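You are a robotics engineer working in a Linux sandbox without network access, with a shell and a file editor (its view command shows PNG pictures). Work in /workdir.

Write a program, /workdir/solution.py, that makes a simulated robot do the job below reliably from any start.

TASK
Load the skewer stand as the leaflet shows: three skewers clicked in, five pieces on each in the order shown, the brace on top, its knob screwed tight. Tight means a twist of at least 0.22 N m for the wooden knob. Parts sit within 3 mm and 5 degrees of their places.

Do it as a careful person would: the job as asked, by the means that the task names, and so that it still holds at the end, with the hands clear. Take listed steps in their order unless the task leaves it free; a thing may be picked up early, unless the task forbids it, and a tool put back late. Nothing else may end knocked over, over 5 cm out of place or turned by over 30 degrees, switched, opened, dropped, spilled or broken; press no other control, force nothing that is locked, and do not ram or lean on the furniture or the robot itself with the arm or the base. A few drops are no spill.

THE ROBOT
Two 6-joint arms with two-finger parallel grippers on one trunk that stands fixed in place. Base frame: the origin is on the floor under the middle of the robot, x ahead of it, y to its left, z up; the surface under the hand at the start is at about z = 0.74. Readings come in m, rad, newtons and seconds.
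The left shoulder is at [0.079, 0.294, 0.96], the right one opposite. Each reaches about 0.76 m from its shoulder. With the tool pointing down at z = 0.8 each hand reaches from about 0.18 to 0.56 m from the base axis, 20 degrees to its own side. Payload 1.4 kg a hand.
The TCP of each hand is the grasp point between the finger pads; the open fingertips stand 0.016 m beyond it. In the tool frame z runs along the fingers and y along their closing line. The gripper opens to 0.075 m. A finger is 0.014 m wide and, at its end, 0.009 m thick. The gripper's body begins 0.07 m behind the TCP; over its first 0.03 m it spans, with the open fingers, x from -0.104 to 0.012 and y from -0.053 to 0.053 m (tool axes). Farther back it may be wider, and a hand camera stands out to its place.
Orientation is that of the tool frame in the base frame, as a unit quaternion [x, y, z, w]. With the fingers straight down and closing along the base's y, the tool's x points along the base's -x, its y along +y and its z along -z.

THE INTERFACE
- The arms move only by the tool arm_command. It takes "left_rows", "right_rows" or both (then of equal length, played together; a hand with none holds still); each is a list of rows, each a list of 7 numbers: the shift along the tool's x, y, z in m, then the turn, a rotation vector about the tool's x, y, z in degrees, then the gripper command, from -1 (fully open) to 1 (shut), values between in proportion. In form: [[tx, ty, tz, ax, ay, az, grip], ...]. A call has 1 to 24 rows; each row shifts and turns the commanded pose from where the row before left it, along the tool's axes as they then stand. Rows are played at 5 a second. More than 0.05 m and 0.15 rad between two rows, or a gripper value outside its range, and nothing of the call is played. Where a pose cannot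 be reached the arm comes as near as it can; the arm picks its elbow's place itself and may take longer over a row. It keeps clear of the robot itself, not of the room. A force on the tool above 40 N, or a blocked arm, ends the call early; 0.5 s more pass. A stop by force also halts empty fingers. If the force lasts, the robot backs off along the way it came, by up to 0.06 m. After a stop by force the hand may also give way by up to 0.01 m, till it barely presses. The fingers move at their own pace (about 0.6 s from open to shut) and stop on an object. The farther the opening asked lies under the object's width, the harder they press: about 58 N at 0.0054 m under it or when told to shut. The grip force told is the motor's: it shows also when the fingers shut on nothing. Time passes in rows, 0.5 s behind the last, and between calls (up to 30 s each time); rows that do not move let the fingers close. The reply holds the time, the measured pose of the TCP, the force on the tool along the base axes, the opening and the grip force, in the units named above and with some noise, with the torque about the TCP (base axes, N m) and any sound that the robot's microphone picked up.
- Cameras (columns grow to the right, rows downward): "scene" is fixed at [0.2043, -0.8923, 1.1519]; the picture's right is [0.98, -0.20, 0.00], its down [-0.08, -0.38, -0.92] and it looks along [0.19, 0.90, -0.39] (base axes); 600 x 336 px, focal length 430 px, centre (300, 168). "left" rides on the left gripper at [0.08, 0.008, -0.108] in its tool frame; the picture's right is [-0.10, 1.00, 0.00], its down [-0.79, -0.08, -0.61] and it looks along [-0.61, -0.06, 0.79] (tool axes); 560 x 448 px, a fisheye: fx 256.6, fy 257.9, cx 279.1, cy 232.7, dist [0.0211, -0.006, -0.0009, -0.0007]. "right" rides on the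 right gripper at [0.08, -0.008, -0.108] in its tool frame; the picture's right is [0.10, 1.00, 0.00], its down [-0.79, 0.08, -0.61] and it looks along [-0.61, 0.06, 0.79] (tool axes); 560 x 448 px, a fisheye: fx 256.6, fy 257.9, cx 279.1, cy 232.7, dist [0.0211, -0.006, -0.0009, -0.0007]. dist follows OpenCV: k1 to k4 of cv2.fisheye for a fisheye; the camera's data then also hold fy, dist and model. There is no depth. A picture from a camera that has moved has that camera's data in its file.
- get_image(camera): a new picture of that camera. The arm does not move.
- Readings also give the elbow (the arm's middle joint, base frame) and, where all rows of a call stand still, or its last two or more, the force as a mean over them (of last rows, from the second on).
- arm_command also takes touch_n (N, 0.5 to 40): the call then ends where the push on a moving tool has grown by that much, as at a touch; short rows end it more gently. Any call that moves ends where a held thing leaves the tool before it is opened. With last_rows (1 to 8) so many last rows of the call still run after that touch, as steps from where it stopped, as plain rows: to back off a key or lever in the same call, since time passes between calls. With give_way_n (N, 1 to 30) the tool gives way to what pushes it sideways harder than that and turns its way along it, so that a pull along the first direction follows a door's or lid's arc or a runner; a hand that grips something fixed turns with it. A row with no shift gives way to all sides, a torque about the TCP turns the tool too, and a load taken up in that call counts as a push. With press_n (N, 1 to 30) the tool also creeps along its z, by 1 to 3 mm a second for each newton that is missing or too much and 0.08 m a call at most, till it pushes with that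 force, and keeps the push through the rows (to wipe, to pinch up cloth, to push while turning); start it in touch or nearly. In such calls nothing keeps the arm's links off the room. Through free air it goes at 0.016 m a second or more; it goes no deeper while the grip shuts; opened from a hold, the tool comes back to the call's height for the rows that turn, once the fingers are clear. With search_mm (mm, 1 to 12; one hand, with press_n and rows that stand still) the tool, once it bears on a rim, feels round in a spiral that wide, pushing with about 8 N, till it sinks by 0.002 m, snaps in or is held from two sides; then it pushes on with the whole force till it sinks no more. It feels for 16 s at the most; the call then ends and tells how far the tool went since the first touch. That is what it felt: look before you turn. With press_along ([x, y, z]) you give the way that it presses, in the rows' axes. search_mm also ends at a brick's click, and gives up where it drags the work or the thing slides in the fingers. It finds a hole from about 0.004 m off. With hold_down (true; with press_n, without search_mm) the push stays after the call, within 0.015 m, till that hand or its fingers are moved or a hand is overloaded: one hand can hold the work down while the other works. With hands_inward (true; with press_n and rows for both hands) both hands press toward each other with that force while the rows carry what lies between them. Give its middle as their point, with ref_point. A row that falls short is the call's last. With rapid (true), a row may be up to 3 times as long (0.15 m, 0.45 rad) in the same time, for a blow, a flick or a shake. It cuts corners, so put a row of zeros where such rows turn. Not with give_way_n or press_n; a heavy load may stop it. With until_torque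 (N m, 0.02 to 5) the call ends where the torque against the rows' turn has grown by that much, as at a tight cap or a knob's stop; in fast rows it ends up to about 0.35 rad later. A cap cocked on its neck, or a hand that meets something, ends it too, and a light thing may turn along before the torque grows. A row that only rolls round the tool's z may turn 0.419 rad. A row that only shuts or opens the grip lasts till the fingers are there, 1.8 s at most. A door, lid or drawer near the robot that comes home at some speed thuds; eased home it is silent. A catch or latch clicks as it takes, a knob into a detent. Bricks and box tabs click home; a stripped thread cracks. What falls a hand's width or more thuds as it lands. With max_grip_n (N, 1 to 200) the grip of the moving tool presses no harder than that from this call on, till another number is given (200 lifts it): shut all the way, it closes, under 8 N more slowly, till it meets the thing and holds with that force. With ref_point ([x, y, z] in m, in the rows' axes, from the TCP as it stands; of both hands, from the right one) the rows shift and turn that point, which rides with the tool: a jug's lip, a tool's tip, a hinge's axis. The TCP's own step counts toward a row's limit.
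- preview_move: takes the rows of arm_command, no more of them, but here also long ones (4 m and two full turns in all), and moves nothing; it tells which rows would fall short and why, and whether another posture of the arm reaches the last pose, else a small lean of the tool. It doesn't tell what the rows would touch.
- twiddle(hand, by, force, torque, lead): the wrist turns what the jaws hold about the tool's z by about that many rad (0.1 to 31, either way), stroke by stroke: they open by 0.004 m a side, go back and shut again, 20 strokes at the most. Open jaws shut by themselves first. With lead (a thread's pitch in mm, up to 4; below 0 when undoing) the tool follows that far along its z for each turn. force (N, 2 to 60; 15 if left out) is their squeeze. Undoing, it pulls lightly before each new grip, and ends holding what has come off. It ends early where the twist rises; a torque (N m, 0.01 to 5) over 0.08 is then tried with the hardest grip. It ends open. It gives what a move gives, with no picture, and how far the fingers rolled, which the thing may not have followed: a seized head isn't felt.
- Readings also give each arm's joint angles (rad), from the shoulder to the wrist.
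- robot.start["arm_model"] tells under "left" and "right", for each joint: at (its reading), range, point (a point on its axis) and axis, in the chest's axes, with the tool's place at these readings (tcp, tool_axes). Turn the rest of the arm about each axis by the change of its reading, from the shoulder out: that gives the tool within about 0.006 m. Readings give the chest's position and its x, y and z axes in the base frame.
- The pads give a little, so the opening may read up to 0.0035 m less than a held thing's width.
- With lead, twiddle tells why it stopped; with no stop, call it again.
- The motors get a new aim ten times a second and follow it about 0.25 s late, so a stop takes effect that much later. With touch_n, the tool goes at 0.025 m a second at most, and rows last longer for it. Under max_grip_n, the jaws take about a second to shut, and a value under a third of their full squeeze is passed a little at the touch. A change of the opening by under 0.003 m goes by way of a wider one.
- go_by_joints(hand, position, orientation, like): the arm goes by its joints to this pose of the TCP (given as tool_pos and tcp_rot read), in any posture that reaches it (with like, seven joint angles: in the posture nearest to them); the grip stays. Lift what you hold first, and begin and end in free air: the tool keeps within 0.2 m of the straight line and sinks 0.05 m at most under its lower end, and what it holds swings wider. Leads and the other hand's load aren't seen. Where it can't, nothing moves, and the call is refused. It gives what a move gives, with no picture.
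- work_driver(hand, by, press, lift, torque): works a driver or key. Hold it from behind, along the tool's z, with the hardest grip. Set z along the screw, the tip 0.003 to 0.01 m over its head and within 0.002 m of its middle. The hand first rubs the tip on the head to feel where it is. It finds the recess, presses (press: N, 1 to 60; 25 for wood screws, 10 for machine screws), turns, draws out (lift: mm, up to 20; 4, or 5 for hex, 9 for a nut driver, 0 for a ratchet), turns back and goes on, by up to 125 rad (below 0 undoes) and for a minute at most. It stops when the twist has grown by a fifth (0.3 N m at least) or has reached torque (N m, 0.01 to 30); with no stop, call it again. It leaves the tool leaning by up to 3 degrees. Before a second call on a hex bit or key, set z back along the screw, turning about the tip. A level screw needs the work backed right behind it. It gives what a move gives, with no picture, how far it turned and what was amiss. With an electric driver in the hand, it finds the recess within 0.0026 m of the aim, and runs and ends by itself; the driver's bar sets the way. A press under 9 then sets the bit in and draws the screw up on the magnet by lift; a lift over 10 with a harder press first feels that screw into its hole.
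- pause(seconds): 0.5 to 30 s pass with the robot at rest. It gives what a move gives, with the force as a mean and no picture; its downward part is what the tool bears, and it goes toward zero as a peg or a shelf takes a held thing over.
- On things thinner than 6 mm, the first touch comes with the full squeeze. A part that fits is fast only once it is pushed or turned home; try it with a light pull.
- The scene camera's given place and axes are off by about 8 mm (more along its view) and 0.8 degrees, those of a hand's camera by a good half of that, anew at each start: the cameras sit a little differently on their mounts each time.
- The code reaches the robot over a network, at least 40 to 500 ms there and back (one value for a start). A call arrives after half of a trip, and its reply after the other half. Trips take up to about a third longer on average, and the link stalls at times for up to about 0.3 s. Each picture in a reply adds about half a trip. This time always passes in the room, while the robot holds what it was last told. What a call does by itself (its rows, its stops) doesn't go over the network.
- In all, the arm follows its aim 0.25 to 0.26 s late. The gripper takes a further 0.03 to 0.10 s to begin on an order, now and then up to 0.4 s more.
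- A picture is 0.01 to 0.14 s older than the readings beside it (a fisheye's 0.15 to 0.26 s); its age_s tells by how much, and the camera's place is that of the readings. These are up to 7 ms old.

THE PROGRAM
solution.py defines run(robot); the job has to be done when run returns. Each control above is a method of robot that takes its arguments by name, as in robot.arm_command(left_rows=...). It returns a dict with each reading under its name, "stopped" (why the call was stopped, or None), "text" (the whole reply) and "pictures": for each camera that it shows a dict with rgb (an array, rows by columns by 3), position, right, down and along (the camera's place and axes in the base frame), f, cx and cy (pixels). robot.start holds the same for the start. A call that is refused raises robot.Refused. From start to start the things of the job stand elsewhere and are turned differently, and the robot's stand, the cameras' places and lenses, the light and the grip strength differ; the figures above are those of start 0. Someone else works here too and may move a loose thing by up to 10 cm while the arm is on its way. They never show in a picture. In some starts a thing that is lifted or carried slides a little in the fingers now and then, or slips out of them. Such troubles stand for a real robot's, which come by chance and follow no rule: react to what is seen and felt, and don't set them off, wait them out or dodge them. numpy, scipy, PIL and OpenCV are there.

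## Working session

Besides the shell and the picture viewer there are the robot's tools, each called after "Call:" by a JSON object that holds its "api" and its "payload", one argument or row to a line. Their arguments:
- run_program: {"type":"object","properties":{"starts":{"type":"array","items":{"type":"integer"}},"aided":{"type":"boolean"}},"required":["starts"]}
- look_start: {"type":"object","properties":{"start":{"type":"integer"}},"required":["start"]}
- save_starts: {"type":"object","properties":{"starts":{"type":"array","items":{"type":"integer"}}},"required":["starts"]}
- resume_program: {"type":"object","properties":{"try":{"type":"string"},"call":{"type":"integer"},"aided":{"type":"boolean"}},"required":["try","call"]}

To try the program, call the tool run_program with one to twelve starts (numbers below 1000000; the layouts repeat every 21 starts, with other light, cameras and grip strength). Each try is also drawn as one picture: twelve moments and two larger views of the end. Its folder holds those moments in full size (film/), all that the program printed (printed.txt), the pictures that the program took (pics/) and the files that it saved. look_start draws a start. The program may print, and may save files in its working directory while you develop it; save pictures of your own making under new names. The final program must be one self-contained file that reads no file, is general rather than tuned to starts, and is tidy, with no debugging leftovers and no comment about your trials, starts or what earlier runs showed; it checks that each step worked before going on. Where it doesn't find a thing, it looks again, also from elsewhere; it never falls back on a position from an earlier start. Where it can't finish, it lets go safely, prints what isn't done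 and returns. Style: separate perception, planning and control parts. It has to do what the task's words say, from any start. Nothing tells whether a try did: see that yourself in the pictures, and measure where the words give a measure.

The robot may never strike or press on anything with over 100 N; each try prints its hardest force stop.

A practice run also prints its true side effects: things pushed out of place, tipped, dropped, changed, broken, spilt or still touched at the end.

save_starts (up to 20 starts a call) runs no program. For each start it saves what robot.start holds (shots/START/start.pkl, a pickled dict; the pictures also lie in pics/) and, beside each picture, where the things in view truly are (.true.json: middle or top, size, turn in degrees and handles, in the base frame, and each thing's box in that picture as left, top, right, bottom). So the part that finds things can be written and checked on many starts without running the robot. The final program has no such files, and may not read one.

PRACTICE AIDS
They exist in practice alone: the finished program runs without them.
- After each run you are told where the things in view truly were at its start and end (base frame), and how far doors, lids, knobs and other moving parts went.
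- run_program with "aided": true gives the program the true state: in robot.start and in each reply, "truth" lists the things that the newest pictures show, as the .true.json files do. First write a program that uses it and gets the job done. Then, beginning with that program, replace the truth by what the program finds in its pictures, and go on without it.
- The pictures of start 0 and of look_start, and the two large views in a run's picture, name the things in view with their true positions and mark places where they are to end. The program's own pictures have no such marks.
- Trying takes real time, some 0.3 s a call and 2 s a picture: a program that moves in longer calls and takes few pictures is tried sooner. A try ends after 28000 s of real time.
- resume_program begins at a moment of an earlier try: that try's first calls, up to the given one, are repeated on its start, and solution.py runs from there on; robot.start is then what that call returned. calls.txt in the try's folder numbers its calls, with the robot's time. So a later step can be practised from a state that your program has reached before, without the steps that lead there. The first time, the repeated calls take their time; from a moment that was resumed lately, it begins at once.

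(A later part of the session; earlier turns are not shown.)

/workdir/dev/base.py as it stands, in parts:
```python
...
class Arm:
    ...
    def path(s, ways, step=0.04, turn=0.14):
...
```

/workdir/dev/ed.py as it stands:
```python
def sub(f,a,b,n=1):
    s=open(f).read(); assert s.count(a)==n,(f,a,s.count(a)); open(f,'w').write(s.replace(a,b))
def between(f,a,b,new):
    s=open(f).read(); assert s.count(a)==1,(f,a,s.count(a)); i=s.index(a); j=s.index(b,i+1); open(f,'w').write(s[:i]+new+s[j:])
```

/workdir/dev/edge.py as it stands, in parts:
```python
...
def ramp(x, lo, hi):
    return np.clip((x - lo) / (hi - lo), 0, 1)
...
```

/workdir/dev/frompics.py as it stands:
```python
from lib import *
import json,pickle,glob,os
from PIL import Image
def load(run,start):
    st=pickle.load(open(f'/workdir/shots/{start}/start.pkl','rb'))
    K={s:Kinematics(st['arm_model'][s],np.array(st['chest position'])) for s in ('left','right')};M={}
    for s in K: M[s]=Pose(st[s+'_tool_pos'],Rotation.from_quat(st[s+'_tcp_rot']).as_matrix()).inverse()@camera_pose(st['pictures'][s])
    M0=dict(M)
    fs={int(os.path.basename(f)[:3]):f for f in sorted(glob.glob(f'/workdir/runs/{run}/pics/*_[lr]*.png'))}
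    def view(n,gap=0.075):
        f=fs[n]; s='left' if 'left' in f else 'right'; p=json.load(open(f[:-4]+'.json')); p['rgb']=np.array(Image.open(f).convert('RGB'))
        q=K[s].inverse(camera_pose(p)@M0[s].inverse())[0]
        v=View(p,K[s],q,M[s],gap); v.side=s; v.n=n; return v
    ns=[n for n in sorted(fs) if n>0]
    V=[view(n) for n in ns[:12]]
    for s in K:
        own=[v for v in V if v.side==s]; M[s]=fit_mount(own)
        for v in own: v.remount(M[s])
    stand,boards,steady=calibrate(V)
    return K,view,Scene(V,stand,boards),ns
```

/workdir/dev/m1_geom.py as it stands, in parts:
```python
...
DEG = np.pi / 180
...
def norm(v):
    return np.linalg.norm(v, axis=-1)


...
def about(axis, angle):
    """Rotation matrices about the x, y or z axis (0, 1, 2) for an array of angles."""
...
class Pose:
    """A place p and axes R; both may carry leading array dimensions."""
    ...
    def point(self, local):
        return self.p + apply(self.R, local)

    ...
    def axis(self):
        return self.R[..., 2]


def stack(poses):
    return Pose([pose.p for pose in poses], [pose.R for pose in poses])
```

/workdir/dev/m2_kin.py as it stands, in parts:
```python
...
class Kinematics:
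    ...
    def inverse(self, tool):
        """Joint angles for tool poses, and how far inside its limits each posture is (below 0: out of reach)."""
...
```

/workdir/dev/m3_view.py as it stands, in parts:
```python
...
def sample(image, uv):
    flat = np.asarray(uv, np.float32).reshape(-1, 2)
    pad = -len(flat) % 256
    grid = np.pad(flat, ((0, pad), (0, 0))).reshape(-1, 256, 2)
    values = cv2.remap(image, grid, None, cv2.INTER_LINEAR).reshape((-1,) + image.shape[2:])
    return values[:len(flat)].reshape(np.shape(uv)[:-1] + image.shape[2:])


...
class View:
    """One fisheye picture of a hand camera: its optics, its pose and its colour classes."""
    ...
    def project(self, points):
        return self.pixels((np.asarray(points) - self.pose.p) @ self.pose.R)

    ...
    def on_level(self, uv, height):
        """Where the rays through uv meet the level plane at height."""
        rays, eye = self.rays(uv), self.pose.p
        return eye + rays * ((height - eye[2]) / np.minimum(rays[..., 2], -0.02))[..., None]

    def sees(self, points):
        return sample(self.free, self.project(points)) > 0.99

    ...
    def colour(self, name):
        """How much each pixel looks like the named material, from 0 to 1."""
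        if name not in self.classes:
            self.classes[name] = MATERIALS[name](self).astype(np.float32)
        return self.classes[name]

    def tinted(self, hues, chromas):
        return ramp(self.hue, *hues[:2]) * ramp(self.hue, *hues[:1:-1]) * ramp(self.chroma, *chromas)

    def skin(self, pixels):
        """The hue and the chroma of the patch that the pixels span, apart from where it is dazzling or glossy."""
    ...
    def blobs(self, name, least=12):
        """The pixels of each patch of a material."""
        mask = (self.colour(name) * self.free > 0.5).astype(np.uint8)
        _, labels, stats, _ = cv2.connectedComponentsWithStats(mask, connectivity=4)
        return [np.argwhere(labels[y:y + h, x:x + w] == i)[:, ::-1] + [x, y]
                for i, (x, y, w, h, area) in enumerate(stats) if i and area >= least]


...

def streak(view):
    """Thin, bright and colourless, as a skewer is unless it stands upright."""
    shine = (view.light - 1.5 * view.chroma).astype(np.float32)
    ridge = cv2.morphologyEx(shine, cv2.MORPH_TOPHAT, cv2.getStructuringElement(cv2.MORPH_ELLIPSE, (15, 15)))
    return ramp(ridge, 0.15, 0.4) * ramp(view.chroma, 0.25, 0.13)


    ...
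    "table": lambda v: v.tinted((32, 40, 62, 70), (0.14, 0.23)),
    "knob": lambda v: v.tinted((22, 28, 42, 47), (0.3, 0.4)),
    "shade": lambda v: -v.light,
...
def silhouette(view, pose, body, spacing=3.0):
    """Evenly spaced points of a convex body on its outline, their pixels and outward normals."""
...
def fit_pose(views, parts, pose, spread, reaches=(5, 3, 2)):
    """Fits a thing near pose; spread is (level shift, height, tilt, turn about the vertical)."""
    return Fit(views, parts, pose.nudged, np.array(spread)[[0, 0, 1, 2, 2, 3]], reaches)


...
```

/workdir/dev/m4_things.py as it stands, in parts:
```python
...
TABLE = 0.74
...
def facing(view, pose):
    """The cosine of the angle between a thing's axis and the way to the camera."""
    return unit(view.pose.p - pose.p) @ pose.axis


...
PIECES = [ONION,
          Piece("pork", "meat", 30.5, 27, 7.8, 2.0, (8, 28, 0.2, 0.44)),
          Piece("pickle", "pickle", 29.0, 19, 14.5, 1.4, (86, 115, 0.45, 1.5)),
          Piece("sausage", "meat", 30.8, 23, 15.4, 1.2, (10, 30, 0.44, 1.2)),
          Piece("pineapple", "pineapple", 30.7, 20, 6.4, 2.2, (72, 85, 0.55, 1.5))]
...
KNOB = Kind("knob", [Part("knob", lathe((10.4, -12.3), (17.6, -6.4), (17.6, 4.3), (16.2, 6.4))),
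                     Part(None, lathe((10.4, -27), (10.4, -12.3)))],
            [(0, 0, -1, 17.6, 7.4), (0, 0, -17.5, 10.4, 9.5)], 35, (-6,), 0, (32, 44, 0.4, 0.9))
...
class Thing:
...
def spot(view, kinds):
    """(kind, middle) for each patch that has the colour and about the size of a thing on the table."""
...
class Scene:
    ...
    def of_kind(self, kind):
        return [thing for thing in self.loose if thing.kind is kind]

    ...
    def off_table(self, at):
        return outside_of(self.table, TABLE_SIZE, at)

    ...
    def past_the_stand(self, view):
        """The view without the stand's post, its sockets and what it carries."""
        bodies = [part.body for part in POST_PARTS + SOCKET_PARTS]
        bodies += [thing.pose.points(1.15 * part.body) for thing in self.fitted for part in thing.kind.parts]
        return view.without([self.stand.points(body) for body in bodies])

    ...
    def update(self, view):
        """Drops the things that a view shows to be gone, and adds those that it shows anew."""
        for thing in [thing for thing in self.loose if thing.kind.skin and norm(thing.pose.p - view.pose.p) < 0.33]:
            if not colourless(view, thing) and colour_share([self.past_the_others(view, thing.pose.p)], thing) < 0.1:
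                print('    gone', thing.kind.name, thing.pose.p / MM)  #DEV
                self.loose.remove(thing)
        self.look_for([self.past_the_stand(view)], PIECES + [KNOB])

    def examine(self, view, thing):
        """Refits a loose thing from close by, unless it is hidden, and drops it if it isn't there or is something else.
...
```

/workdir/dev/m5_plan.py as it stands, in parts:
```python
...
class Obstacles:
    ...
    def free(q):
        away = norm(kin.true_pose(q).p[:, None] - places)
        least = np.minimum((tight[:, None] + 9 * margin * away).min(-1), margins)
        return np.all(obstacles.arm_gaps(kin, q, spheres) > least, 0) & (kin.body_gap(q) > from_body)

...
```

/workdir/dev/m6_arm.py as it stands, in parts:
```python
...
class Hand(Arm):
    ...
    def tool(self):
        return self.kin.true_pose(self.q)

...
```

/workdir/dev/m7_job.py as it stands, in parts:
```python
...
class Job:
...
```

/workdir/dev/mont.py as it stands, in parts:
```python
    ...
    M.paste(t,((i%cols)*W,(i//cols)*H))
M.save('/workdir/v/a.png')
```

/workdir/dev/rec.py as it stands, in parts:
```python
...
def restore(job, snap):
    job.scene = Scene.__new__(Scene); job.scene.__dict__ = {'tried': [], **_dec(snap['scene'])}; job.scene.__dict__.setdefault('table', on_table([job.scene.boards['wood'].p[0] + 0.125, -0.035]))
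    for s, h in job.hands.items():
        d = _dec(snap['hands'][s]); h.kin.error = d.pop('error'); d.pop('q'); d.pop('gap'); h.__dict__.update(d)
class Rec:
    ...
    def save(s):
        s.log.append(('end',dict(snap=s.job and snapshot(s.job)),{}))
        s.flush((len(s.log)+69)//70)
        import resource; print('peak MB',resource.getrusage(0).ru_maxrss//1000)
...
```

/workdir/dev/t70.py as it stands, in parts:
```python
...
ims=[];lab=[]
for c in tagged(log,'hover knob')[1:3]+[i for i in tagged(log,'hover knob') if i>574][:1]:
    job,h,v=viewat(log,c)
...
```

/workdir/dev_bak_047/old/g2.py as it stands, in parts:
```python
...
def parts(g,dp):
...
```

```bash
cd /workdir/dev; cat > _a.py <<'E'
from frompics import *
K,view,sc,ns=load('051_start1022',1022)
for n in (536,543,545,549,556):
    v=view(n,.049); print(n,v.side,'tool',v.tool.p,'axis',v.tool.axis,'x',v.tool.R[:,0])
sc.loose=[]
for n in (562,564):
    v=view(n,.049)
    print(n,[(k.name,at) for k,at in spot(v,[KNOB])])
    for tilt in (70,100):
      for az in (-90,90):
        R=about(2,az*DEG)@about(1,tilt*DEG); t=Thing(KNOB,Pose([0.462,-0.385,0.767],R)); sc.loose=[t]
        sc.examine(v,t); print('  start',tilt,az,'->',t.pose.p,t.pose.axis,t in sc.loose)
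ims=[]
for n,c in ((562,(250,190)),(564,(278,178)),(582,(280,148)),(590,(203,145)),(592,(245,98)),(584,(168,173))):
    v=view(n,.049 if n<583 else .075)
    row=[v.image.astype(np.uint8)]+[np.repeat((np.clip(a,0,1)*255).astype(np.uint8)[...,None],3,2) for a in (v.colour('knob'),(v.hue-20)/40,v.chroma/0.6,(v.light+0.5)/2)]
    ims.append(np.vstack([cv2.resize(r[c[1]-40:c[1]+40,c[0]-45:c[0]+45],None,fx=2.6,fy=2.6,interpolation=cv2.INTER_NEAREST) for r in row]))
Image.fromarray(np.hstack(ims)).save('/workdir/v/a.png')
E
python3 _a.py | grep -v "    new"
```

```text
    steady True
536 right tool [ 0.432 -0.113  0.952] axis [ 0.304 -0.011 -0.953] x [-0.953 -0.003 -0.304]
543 right tool [ 0.42  -0.11   0.956] axis [ 0.28  -0.021 -0.96 ] x [-0.96  -0.013 -0.28 ]
545 right tool [ 0.622 -0.404  0.807] axis [ 0.5    0.377 -0.779] x [-0.605 -0.491 -0.626]
549 right tool [ 0.645 -0.385  0.766] axis [ 0.507  0.354 -0.786] x [-0.627 -0.474 -0.618]
556 right tool [ 0.451 -0.366  0.812] axis [-0.191 -0.644 -0.741] x [-0.176 -0.72   0.671]
562 [('knob', array([ 0.472, -0.368,  0.762]))]
    ways ['60: 0.40', '77: 0.48', '119: 0.38', '1: 0.26', '172: 0.45', '31: 0.28']
    examine [3.921 9.609 1.524] tilt 77 agree 0.48
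  start 70 -90 -> [ 0.466 -0.375  0.769] [-0.287 -0.932  0.222] True
    ways ['61: 0.25', '75: 0.56', '117: 0.36', '1: 0.26', '172: 0.45', '32: 0.31']
    examine [3.924 9.098 1.616] tilt 75 agree 0.56
  start 70 90 -> [ 0.466 -0.376  0.769] [0.214 0.942 0.26 ] True
    ways ['93: 0.20', '102: 0.29', '117: 0.33', '1: 0.26', '172: 0.45', '31: 0.38']
    examine [  7.112  17.599 -10.6  ] tilt 172 agree 0.45
  start 100 -90 -> [ 0.469 -0.367  0.756] [ 0.  0. -1.] True
    ways ['100: 0.16', '104: 0.30', '118: 0.34', '1: 0.26', '172: 0.45', '34: 0.30']
    examine [  7.115  17.6   -10.6  ] tilt 172 agree 0.45
  start 100 90 -> [ 0.469 -0.367  0.756] [ 0.  0. -1.] True
564 [('knob', array([ 0.467, -0.376,  0.762]))]
    ways ['74: 0.43', '75: 0.46', '88: 0.56', '5: 0.40', '175: 0.27', '91: 0.52']
    examine [3.834 8.137 0.823] tilt 88 agree 0.56
  start 70 -90 -> [ 0.466 -0.377  0.768] [-0.364 -0.931  0.04 ] True
    ways ['77: 0.25', '90: 0.52', '88: 0.55', '1: 0.38', '175: 0.27', '91: 0.54']
    examine [ 5.4   12.776  0.588] tilt 90 agree 0.52
  start 70 90 -> [ 0.467 -0.372  0.768] [ 0.299  0.954 -0.003] True
    ways ['92: 0.40', '99: 0.77', '88: 0.56', '5: 0.40', '175: 0.27', '91: 0.52']
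    examine [ 4.509 10.293  1.045] tilt 99 agree 0.77
  start 100 -90 -> [ 0.467 -0.375  0.768] [-0.351 -0.922 -0.165] True
    ways ['98: 0.06', '102: 0.50', '87: 0.56', '1: 0.38', '175: 0.27', '91: 0.52']
    examine [ 5.155 11.85   1.099] tilt 102 agree 0.50
  start 100 90 -> [ 0.467 -0.373  0.768] [ 0.294  0.934 -0.205] True
```

View /workdir/v/a.png

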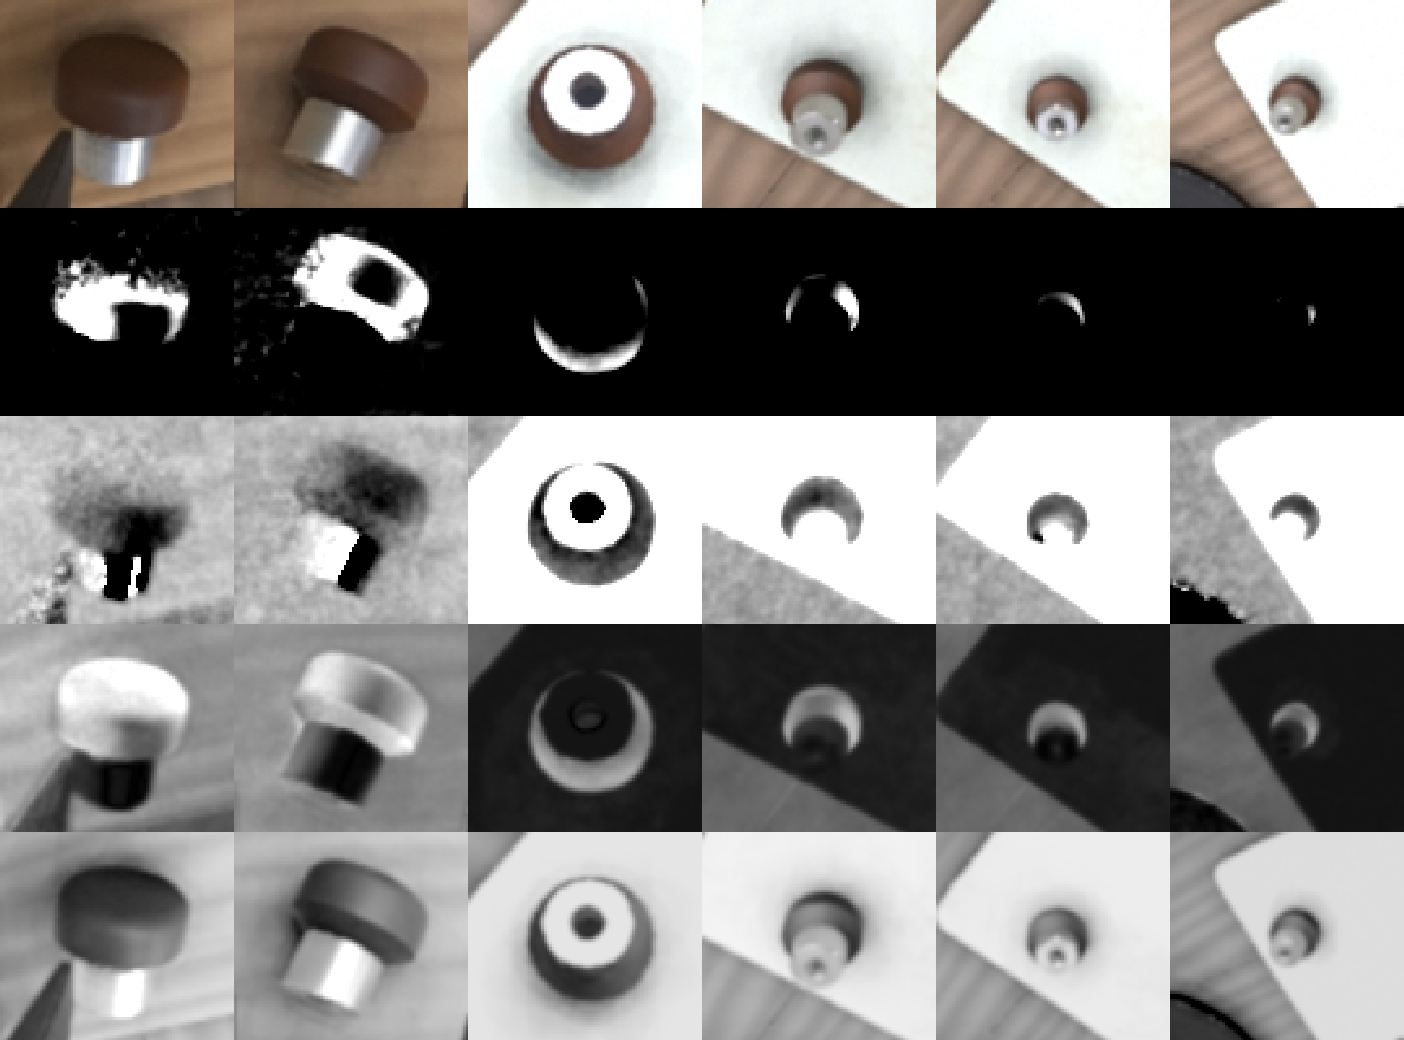

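```bash
cd /workdir; df -h . | tail -1; for r in 040 041 042 043 044 045 046 047 048 049; do echo $r $(ls -d runs/${r}_* | wc -l) $(ls runs/${r}_*/log_00.pkl 2>/dev/null | wc -l); done; cat dev/u.py | head -40; cat dev/kn.py | head -50; cat dev/off.py | head -40; grep -l "tilt 1[0-9][0-9]\|tilt [6-9][0-9] " runs/04*/printed.txt | wc -l; grep -c "\] knob" runs/04[5-9]*/printed.txt | grep -v ":1$" | tr '\n' ' '
```

```text
/dev/vda        252G   15G   67G  19% /
040 8 8
041 10 10
042 1 1
043 1 1
044 1 1
045 4 4
046 4 4
047 12 11
048 12 12
049 12 12
import pickle,glob,cv2,numpy as np
def load(n,s=""):
    d=glob.glob('/workdir/runs/%03d_*%s'%(n,'start%s'%s if s!='' else ''))[0]
    return [e for f in sorted(glob.glob(d+'/log*.pkl')) for e in pickle.load(open(f,'rb'))]
def pics(log):
    out=[];st=dict(log[0][2])
    for n,k,r in log[1:]:
        if n=='get_image':
            p=dict(r['pictures'][k['camera']]);p['tag']=k.get('tag');p['side']=k['camera'];p['state']=dict(st);p['truth']=r.get('truth');out.append(p)
        elif 'clock' in r: st.update(r)
    return out
def sheet(ims,name,cols=3,labels=None,scale=1):
    ims=[np.ascontiguousarray(i[...,::-1]) for i in ims]
    if scale!=1: ims=[cv2.resize(i,None,fx=scale,fy=scale,interpolation=cv2.INTER_CUBIC if scale>1 else cv2.INTER_AREA) for i in ims]
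    H=max(i.shape[0] for i in ims);W=max(i.shape[1] for i in ims)
    ims=[cv2.copyMakeBorder(i,0,H-i.shape[0],0,W-i.shape[1],0) for i in ims]
    if labels:
        for i,l in zip(ims,labels): cv2.putText(i,str(l),(3,16),0,0.55,(0,255,255),1,cv2.LINE_AA)
    while len(ims)%cols: ims.append(ims[0]*0)
    cv2.imwrite(f'/workdir/v/{name}.png',np.vstack([np.hstack(ims[i:i+cols]) for i in range(0,len(ims),cols)]))
from hov import *
K=pickle.load(open('/workdir/dev/cache/knobs.pkl','rb'))
def held(e):
    S,v,t=opened(e);side,p,snap=e['hover'];return S,v,dec(snap['hands'][side])['load']
def crop(v,poses,k=2,w=300):
    items=[(silhouette(v,p_,p.body)[1],c) for p_,c in zip(poses,[(0,255,255),(255,0,255),(0,255,0)]) for p in KNOB.parts]
    im=draw(v,items,k=k);u=(v.project(poses[0].point([0,0,-0.008]))*k).astype(int);x,y=np.clip(u[0]-w//2,0,560*k-w),np.clip(u[1]-w//2,0,448*k-w)
    return im[y:y+w,x:x+w]
# offline job from a log: job=offline(log, call)
from lib import *
exec(compile(open('/workdir/dev/rec.py').read(),'rec.py','exec'))
class Fake:
    def __init__(s,log): s.start=log[0][2]; s.tag=''
def offline(log,call):
    job=Job(Fake(log));readings=job.hands['left'].readings
    for n,k,r in log[1:call+1]:
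        if 'clock' in r: readings.update(r)
    restore(job,log[call+1][1]['snap']);return job
def viewat(log,call):
    """job state just before picture call `call`, and its view"""
    job=offline(log,call-1);n,k,r=log[call];h=job.hands[k['camera']]
    return job,h,View(r['pictures'][k['camera']],h.kin,h.q,h.mount,h.gap)
def tagged(log,word): return [i for i,(n,k,r) in enumerate(log) if n=='get_image' and k.get('tag','').startswith(word)]
np.set_printoptions(suppress=True,precision=3,linewidth=200)
enc,dec=_enc,_dec
def cached(s):
    import pickle
    d,e=pickle.load(open('/workdir/dev/cache/scene_%d.pkl'%s,'rb'));S=Scene.__new__(Scene);S.__dict__={'tried':[],**_dec(d)};S.__dict__.setdefault('table',on_table([S.stand.p[0]+0.12,-0.035]))
    K,M=setup(load(7,0))
    for k in K: K[k].error=e[k]
    return K,S
def survey_views(log):
    first=min(i for i,(n,k,r) in enumerate(log) if k.get('snap') and k['snap']['scene'])
    job=offline(log,first);V=[]
    for c in [i for i,(n,k,r) in enumerate(log) if n=='get_image' and i<first][-12:]:
        n,k,r=log[c];h=job.hands[k['camera']]
        V.append(View(r['pictures'][k['camera']],h.kin,k['snap']['hands'][k['camera']]['q'],h.mount,0.075))
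    return job,V
FULL=[(33,46),(33,211),(33,213),(33,218),(31,46),(31,57),(31,62),(20,44),(20,56),(20,53),(18,0),(18,7)]
def searches(log):
    """lists of picture calls, one for each search"""
    out=[]
    for c in tagged(log,'search'):
        if out and c-out[-1][-1]<8 and not (log[c][1]['camera']=='left' and log[out[-1][-1]][1]['camera']=='right'): out[-1].append(c)
        else: out.append([c])
    return out
def search_views(log,calls):
    V=[]
27
runs/045_start0/printed.txt:0 runs/045_start11/printed.txt:0 runs/045_start2/printed.txt:0 runs/045_start7/printed.txt:0 runs/046_start14/printed.txt:0 runs/046_start2/printed.txt:0 runs/046_start3/printed.txt:0 runs/046_start5/printed.txt:0 runs/047_start500/printed.txt:0 runs/047_start502/printed.txt:0 runs/047_start509/printed.txt:15 runs/048_start500/printed.txt:3 runs/048_start518/printed.txt:5 runs/048_start521/printed.txt:2 runs/049_start526/printed.txt:2 runs/049_start539/printed.txt:4 runs/049_start560/printed.txt:3 runs/049_start581/printed.txt:4 
```

```bash
cd /workdir/dev; sed -n 40,60p off.py; cat > _p.py <<'E'
from off import *
import os,glob,pickle
out=[]
for d in sorted(glob.glob('/workdir/runs/03[3-9]_*')+glob.glob('/workdir/runs/04*_*')):
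    if not os.path.exists(d+'/log_00.pkl'): continue
    try: log=[e for f in sorted(glob.glob(d+'/log*.pkl')) for e in pickle.load(open(f,'rb'))]
    except Exception as e: print(d,e); continue
    if any(e is None for e in log): continue
    st={k:v for k,v in log[0][2].items()}
    st['pictures']={s:{k:v for k,v in p.items() if k!='rgb'} for s,p in st['pictures'].items()}
    P=[];first=min([i for i,(n,k,r) in enumerate(log) if k.get('snap') and k['snap']['scene']],default=None)
    if first is None: continue
    sv=[i for i,(n,k,r) in enumerate(log) if n=='get_image' and i<first][-12:]
    for c,(n,k,r) in enumerate(log):
        if n!='get_image' or c+1>=len(log) or not log[c+1][1].get('snap'): continue
        tag='survey' if c in sv else k.get('tag','')
        if tag=='survey' or 'knob' in tag or tag in('tighten','tight') or (tag=='search' and sum(t[1]['kind'][1]=='pineapple' for t in k['snap']['scene']['fitted'])==3):
            P.append(dict(call=c,tag=tag,side=k['camera'],pic=r['pictures'][k['camera']],snap=k['snap'],after=log[c+1][1]['snap']))
    out.append(os.path.basename(d))
    pickle.dump(dict(start=st,first=log[first][1]['snap'],pics=P),open('cache/k_%s.pkl'%os.path.basename(d),'wb'))
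print(len(out),out)
E
time python3 _p.py
```

```text
    V=[]
    for c in calls:
        job,h,v=viewat(log,c);V.append(h.past_the_load(v))
    for v in V: v.kin=job.kins['left' if v.kin.base[1]>0 else 'right']
    return job,V
def cached_search(r,s,i,log=None):
    log=log or load(r,s);job,V=search_views(log,searches(log)[i])
    P,d=pickle.load(open('/workdir/dev/cache/search_%d_%d_%d.pkl'%(r,s,i),'rb'));job.scene.__dict__.update(dec(d))
    for v,p in zip(V,P): v.pose=Pose(*p)
    return job,V
77 ['035_start211', '035_start221', '036_start221', '037_start222', '037_start223', '037_start226', '037_start227', '037_start228', '037_start229', '039_start210', '039_start219', '039_start223', '039_start229', '040_start300', '040_start301', '040_start302', '040_start303', '040_start304', '040_start305', '040_start308', '040_start309', '041_start421', '041_start422', '041_start423', '041_start424', '041_start425', '041_start432', '041_start436', '041_start437', '041_start438', '041_start440', '042_start436', '043_start436', '044_start436', '045_start0', '045_start11', '045_start2', '045_start7', '046_start14', '046_start2', '046_start3', '046_start5', '047_start501', '047_start502', '047_start503', '047_start504', '047_start505', '047_start506', '047_start507', '047_start508', '047_start509', '047_start510', '047_start511', '048_start500', '048_start504', '048_start512', '048_start513', '048_start514', '048_start515', '048_start516', '048_start517', '048_start518', '048_start519', '048_start520', '048_start521', '049_start522', '049_start523', '049_start524', '049_start525', '049_start526', '049_start527', '049_start528', '049_start539', '049_start542', '049_start560', '049_start563', '049_start581']
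real	0m14.577s
user	0m9.561s
sys	0m3.308s
```

```bash
cd /workdir/dev; cat > kk.py <<'E'
from off import *
import glob,os,pickle,io,contextlib
from PIL import Image
RUNS=[os.path.basename(f)[2:-4] for f in sorted(glob.glob('/workdir/dev/cache/k_*.pkl'))]
class Run:
    def __init__(s,name):
        s.name=name; d=pickle.load(open(f'/workdir/dev/cache/k_{name}.pkl','rb')); s.__dict__.update(d)
        class F: start=d['start']; tag=''
        s.job=Job(F())
    def at(s,p,which='snap'):
        snap=p[which] if p['tag']!='survey' else s.first
        restore(s.job,snap); h=s.job.hands[p['side']]; hs=p['snap']['hands'][p['side']]
        v=View(p['pic'],h.kin,hs['q'],h.mount,hs['gap']); v.call=p['call']
        return s.job.scene,h,v
    def tagged(s,*w): return [p for p in s.pics if p['tag'].startswith(w)]
def quiet(): return contextlib.redirect_stdout(io.StringIO())
def cut(im,c,r,out=110): return cv2.resize(cv2.getRectSubPix(np.ascontiguousarray(im),(2*r,2*r),tuple(map(float,c))),(out,out),interpolation=cv2.INTER_AREA if 2*r>out else cv2.INTER_LINEAR)
def grey(a): return np.repeat((np.clip(a,0,1)*255).astype(np.uint8)[...,None],3,2)
def knob2(v):
    wooden=(v.colour('table')*v.free>0.5)
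    hue,chroma,light=(np.median(a[wooden]) if wooden.sum()>500 else d for a,d in ((v.hue,48),(v.chroma,0.3),(v.light,0.8)))
    s=(hue-v.hue)/8+(light-v.light)/0.5+(v.chroma-chroma)/0.25
    return v.tinted((14,20,48,54),(0.2,0.28))*ramp(s,1.2,1.9)
E
cat > _a.py <<'E'
from kk import *
tiles=[]
for name in RUNS[::2]:
    r=Run(name)
    ps=r.tagged('hover knob')
    for p in ps[:1]+ps[1:][-1:]:
        S,h,v=r.at(p,'after'); ks=S.of_kind(KNOB)
        if not ks: continue
        k=min(ks,key=lambda t:norm(t.pose.p-v.tool.p)); c=v.project(k.pose.point([0,0,-.008]))
        t=np.hstack([cut(a,c,48,100) for a in (v.image.astype(np.uint8),grey(v.colour('knob')),grey(knob2(v)))])
        cv2.putText(t,name[1:3]+' '+name[9:],(2,11),0,0.4,(255,255,0)); tiles.append(t)
while len(tiles)%5: tiles.append(tiles[0]*0)
Image.fromarray(np.vstack([np.hstack(tiles[i:i+5]) for i in range(0,len(tiles),5)])).save('/workdir/v/a.png')
E
time python3 _a.py
```

```text
real	0m1.997s
user	0m1.717s
sys	0m0.335s
```

View /workdir/v/a.png

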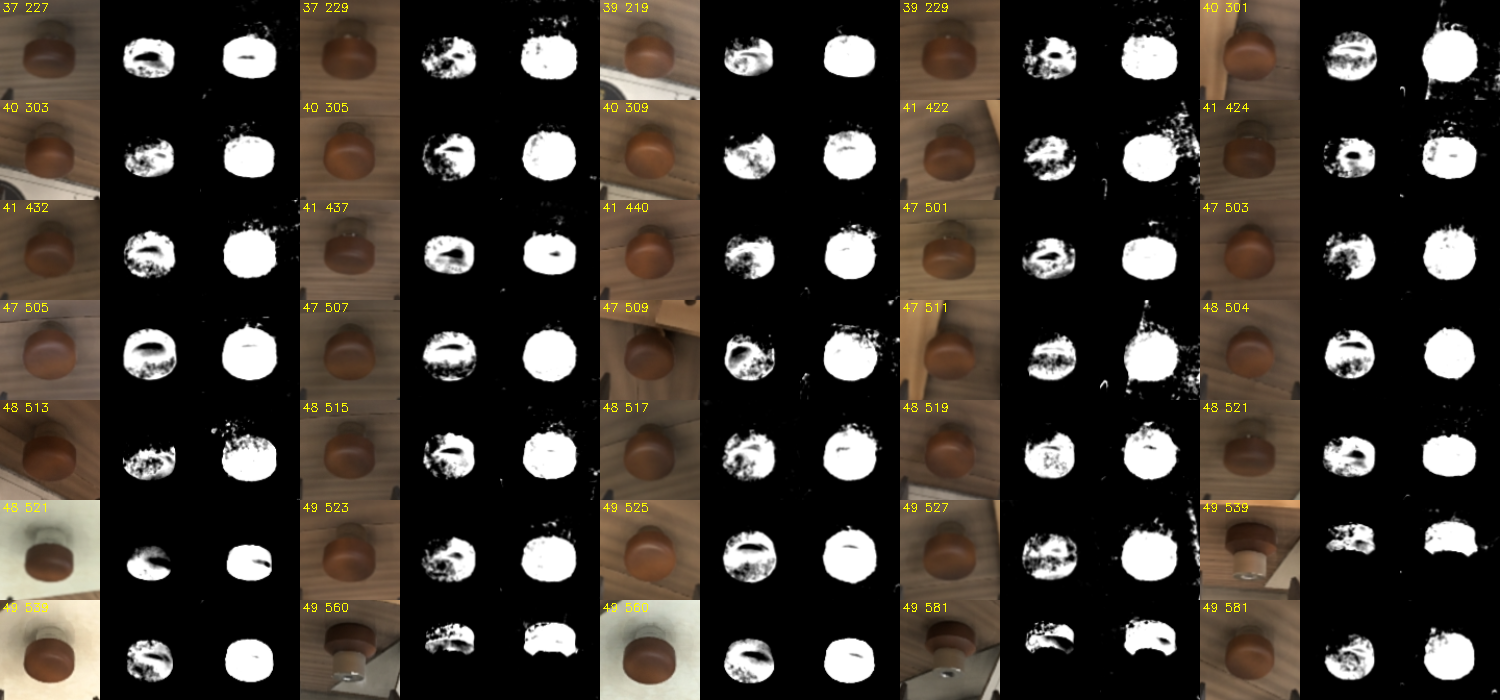

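```bash
cd /workdir/dev; cat > _a.py <<'E'
from kk import *
rng=np.random.default_rng(0); X=[];Y=[];G=[]
def add(v,pose,g,w):
    head=np.zeros(v.free.shape,np.uint8); nut=head.copy()
    cv2.fillPoly(head,[silhouette(v,pose,KNOB.parts[0].body)[1].round().astype(np.int32)],1)
    cv2.fillPoly(nut,[silhouette(v,pose,KNOB.parts[1].body)[1].round().astype(np.int32)],1)
    r=np.sqrt(head.sum()/np.pi)
    if r<7: return
    k=lambda n: cv2.getStructuringElement(cv2.MORPH_ELLIPSE,(2*n+1,2*n+1))
    pos=cv2.erode(head,k(int(max(2,r*0.15))))
    if facing(v,pose)<0: pos=pos*(1-cv2.dilate(nut,k(2)))
    wooden=(v.colour('table')*v.free>0.5)
    if wooden.sum()<500: print('no table',g); return
    ref=[np.median(a[wooden]) for a in (v.hue,v.chroma,v.light)]
    F=np.stack([v.hue-ref[0],v.chroma-ref[1],v.light-ref[2]],-1)
    gate=(v.tinted((10,16,52,58),(0.16,0.22))>0.5)&(v.free>0)
    neg=cv2.dilate(head,k(int(2.5*r)))*(1-cv2.dilate(head,k(int(max(3,r*0.25)))))
    if (pos*v.free).sum()<40 or (v.colour('knob')[pos>0]).mean()<0.05: return
    for m,y,n in ((pos,1,60),(neg,0,400)):
        f=F[(m>0)&gate]
        if len(f): f=f[rng.integers(len(f),size=n)]; X.append(f); Y.append(np.full(n,y)); G.append(np.full(n,w))
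for name in RUNS:
    r=Run(name)
    for p in r.tagged('hover knob','at knob','survey'):
        S,h,v=r.at(p,'after'); ks=S.of_kind(KNOB)
        if len(ks)!=1: continue
        pose=ks[0].pose
        if not v.sees(pose.p[None]).all(): continue
        f=fit_pose([v],KNOB.parts[:1],pose,(0.004,0.001,1e-4,1e-4),(4,2))
        if p['tag']!='hover knob' and f.agreement<0.4: continue
        add(v,pose if p['tag']=='hover knob' else f.pose,name,{'h':0,'a':1,'s':2}[p['tag'][0]])
X=np.vstack(X);Y=np.concatenate(Y);G=np.concatenate(G); pickle.dump((X,Y,G),open('cache/knobxy.pkl','wb'))
print(len(X),np.bincount(G))
from scipy.optimize import minimize
Z=np.c_[X/[8,.25,.5],np.ones(len(X))]
def loss(w):
    p=1/(1+np.exp(-np.clip(Z@w,-30,30))); p=0.01+0.98*p
    return -np.mean(np.where(Y,2*np.log(p),np.log(1-p)))
w=minimize(loss,[-3,3,-3,-5]).x; print(w,'scales',np.array([8,.25,.5])*(-w[3])/w[:3])
for ww in (w,np.array([-1,1,-1,-1.55])):
  s=Z@ww
  for g in range(3): print(g,'hit %.3f false %.4f'%((s[(Y==1)&(G==g)]>0).mean(),(s[(Y==0)&(G==g)]>0).mean()))
print(np.percentile(X[Y==1],[1,5,25,50,75,95,99],axis=0).T); print(np.percentile(X[Y==0],[1,5,25,50,75,95,99],axis=0).T)
E
time python3 _a.py
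```

```text
240540 [ 40320  24960 175260]
[-8.53  12.988 -0.033 -9.665] scales [  -9.065    0.186 -144.656]
0 hit 0.977 false 0.0028
1 hit 0.996 false 0.0036
2 hit 0.973 false 0.0038
0 hit 0.987 false 0.0176
1 hit 1.000 false 0.0401
2 hit 0.972 false 0.0094
[[-23.346 -18.889 -12.95   -9.508  -6.682  -3.144   0.23 ]
 [ -0.026   0.045   0.137   0.193   0.245   0.315   0.388]
 [ -1.275  -0.954  -0.654  -0.439  -0.313  -0.167  -0.077]]
[[-7.544 -4.967 -2.216 -0.594  1.072  4.233  6.016]
 [-0.103 -0.054 -0.02  -0.002  0.016  0.115  0.159]
 [-0.673 -0.407 -0.201 -0.108 -0.029  0.117  0.244]]
real	0m30.939s
user	0m31.233s
sys	0m0.504s
```

```bash
cd /workdir/dev; cat > _e.py <<'E'
from ed import *
sub('m3_view.py','''def streak(view):''','''def dark_wood(view):
    """The knob is redder than the table, or richer in colour."""
    table = view.colour("table") * view.free > 0.5
    hue, chroma = np.median(np.r_[view.hue[table], 48]), np.median(np.r_[view.chroma[table], 0.3])
    return view.tinted((18, 24, 50, 56), (0.2, 0.28)) * ramp((hue - view.hue) / 9 + (view.chroma - chroma) / 0.19, 0.8, 1.4)


def streak(view):''')
sub('m3_view.py','''    "knob": lambda v: v.tinted((22, 28, 42, 47), (0.3, 0.4)),''','''    "knob": dark_wood,''')
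E
python3 _e.py
cat > _a.py <<'E'
from kk import *
import frompics as fp
rows=[]
def scan(name,S,v,pose):
    v=S.past_the_stand(v)
    for blob in v.blobs('knob',20):
        at=v.on_level(blob.mean(0),TABLE+0.022)
        if not(0.15<at[0]<0.9 and abs(at[1])<0.7) or S.off_table(at)>0.005: continue
        paper=S.leaflet.inverse().point(at)
        if not (paper[0] < 0.005 or abs(paper[1]) > 0.22): continue
        rim=silhouette(v,Pose(at),KNOB.parts[0].body)[1]; A=cv2.contourArea(rim.astype(np.float32))
        if sample(v.free,rim).mean()<0.85: continue
        u,w=blob.T
        rows.append((name,norm((at-pose.p)[:2])<0.03,pose.axis[2],len(blob),len(blob)/A,cv2.contourArea(cv2.convexHull(blob.astype(np.int32)))/A,*v.skin(blob),np.median(v.hue[w,u]),np.percentile(v.chroma[w,u],80),min([norm((at-t.pose.p)[:2]) for t in S.loose if t.kind in PIECES],default=1)))
for name in RUNS:
    r=Run(name)
    for p in r.tagged('survey'):
        S,h,v=r.at(p); ks=S.of_kind(KNOB)
        if len(ks)==1: scan(name,S,v,ks[0].pose)
K,view,sc,ns=fp.load('051_start1022',1022); sc.loose=[]
for n in [n for n in ns if 582<=n<633]:
    scan('1022',sc,view(n,0.049 if n==582 else 0.075),Pose([0.338,0.086,0.76],about(0,np.pi)))
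pickle.dump(rows,open('cache/_rows.pkl','wb'))
A=np.array([r[1:] for r in rows],float); nm=np.array([r[0] for r in rows])
q=[1,5,25,50,75,95,99]
for label,m in (('upright',(A[:,0]>0)&(A[:,1]>0.9)&(A[:,3]>0.1)),('upturned',(A[:,0]>0)&(A[:,1]<0)&(A[:,3]>0.05)),('false near piece',(A[:,0]==0)&(A[:,3]>0.15)&(A[:,9]<0.03)),('false else',(A[:,0]==0)&(A[:,3]>0.15)&(A[:,9]>0.03))):
    print(label,m.sum()); print(np.nanpercentile(A[m][:,2:9],q,axis=0).T)
print(A[(nm=='1022')&(A[:,0]>0)][:,2:9])
E
time python3 _a.py | grep -v "    new"
```

```text
    steady True
upright 468
[[ 26.     54.35   92.    192.    315.    580.    739.99 ]
 [  0.249   0.474   0.859   0.998   1.062   1.117   1.175]
 [  0.183   0.385   0.737   0.923   0.995   1.062   1.105]
 [ 35.053  36.437  39.018  40.372  41.73   43.241  44.437]
 [  0.414   0.439   0.48    0.51    0.536   0.573   0.588]
 [ 34.927  36.25   38.871  40.202  41.556  43.023  44.271]
 [  0.415   0.442   0.482   0.511   0.539   0.574   0.59 ]]
upturned 38
[[ 22.74   32.5    65.75  127.5   175.25  293.95  525.43 ]
 [  0.101   0.118   0.281   0.496   0.608   0.683   0.715]
 [  0.077   0.086   0.382   0.608   0.675   0.754   0.805]
 [ 30.699  32.42   35.682  38.887  40.152  43.479  44.11 ]
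 [  0.292   0.299   0.34    0.406   0.47    0.514   0.528]
 [ 31.008  32.304  33.997  36.649  39.526  41.494  42.648]
 [  0.296   0.306   0.38    0.427   0.495   0.536   0.551]]
false near piece 2790
[[  39.      66.     125.     206.     343.75   655.55  1160.44 ]
 [   0.165    0.234    0.512    0.758    0.974    1.232    1.478]
 [   0.201    0.322    0.83     1.053    1.249    1.521    2.031]
 [  16.35    18.616   22.037   25.571   29.49    34.945   36.847]
 [   0.282    0.303    0.341    0.476    0.619    0.859    0.94 ]
 [  23.198   24.217   26.746   28.892   31.41    35.697   37.133]
 [   0.279    0.298    0.345    0.471    0.647    0.899    0.964]]
false else 272
[[ 21.71   25.     50.75   91.5   129.75  237.7   314.61 ]
 [  0.156   0.164   0.235   0.475   1.074   2.04    2.538]
 [  0.136   0.159   0.284   0.677   1.236   2.501   3.382]
 [  0.5    17.729  23.966  28.866  36.686  42.262  44.837]
 [  0.28    0.321   0.355   0.414   0.534   0.883   1.   ]
 [ 23.563  25.88   28.864  31.09   35.686  41.332  44.497]
 [  0.276   0.308   0.356   0.409   0.537   0.879   0.991]]
[[585.      0.312   0.691  30.498   0.338  30.898   0.38 ]
 [ 75.      0.228   0.372  36.177   0.295  33.05    0.322]
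 [271.      0.324   0.545  39.616   0.346  34.6     0.394]
 [131.      0.278   0.457  36.604   0.325  34.744   0.348]
 [ 34.      0.197   0.154  31.042   0.29   31.195   0.293]
 [ 34.      0.112   0.086  32.664   0.3    32.5     0.302]
 [ 42.      0.187   0.214  33.182   0.299  33.941   0.308]
 [121.      0.294   0.422  35.578   0.312  33.087   0.325]
 [200.      0.274   0.546  36.544   0.336  32.935   0.38 ]
 [424.      0.382   0.596  39.026   0.369  34.905   0.415]
 [178.      0.292   0.545  39.811   0.331  34.675   0.392]
 [ 24.      0.119   0.085  34.577   0.304  34.229   0.307]
 [ 22.      0.094   0.073  36.348   0.344  35.544   0.346]
 [ 62.      0.148   0.141  33.338   0.356  32.948   0.367]
 [ 65.      0.185   0.18   35.174   0.378  34.163   0.382]]
real	0m37.834s
user	0m38.611s
sys	0m1.154s
```

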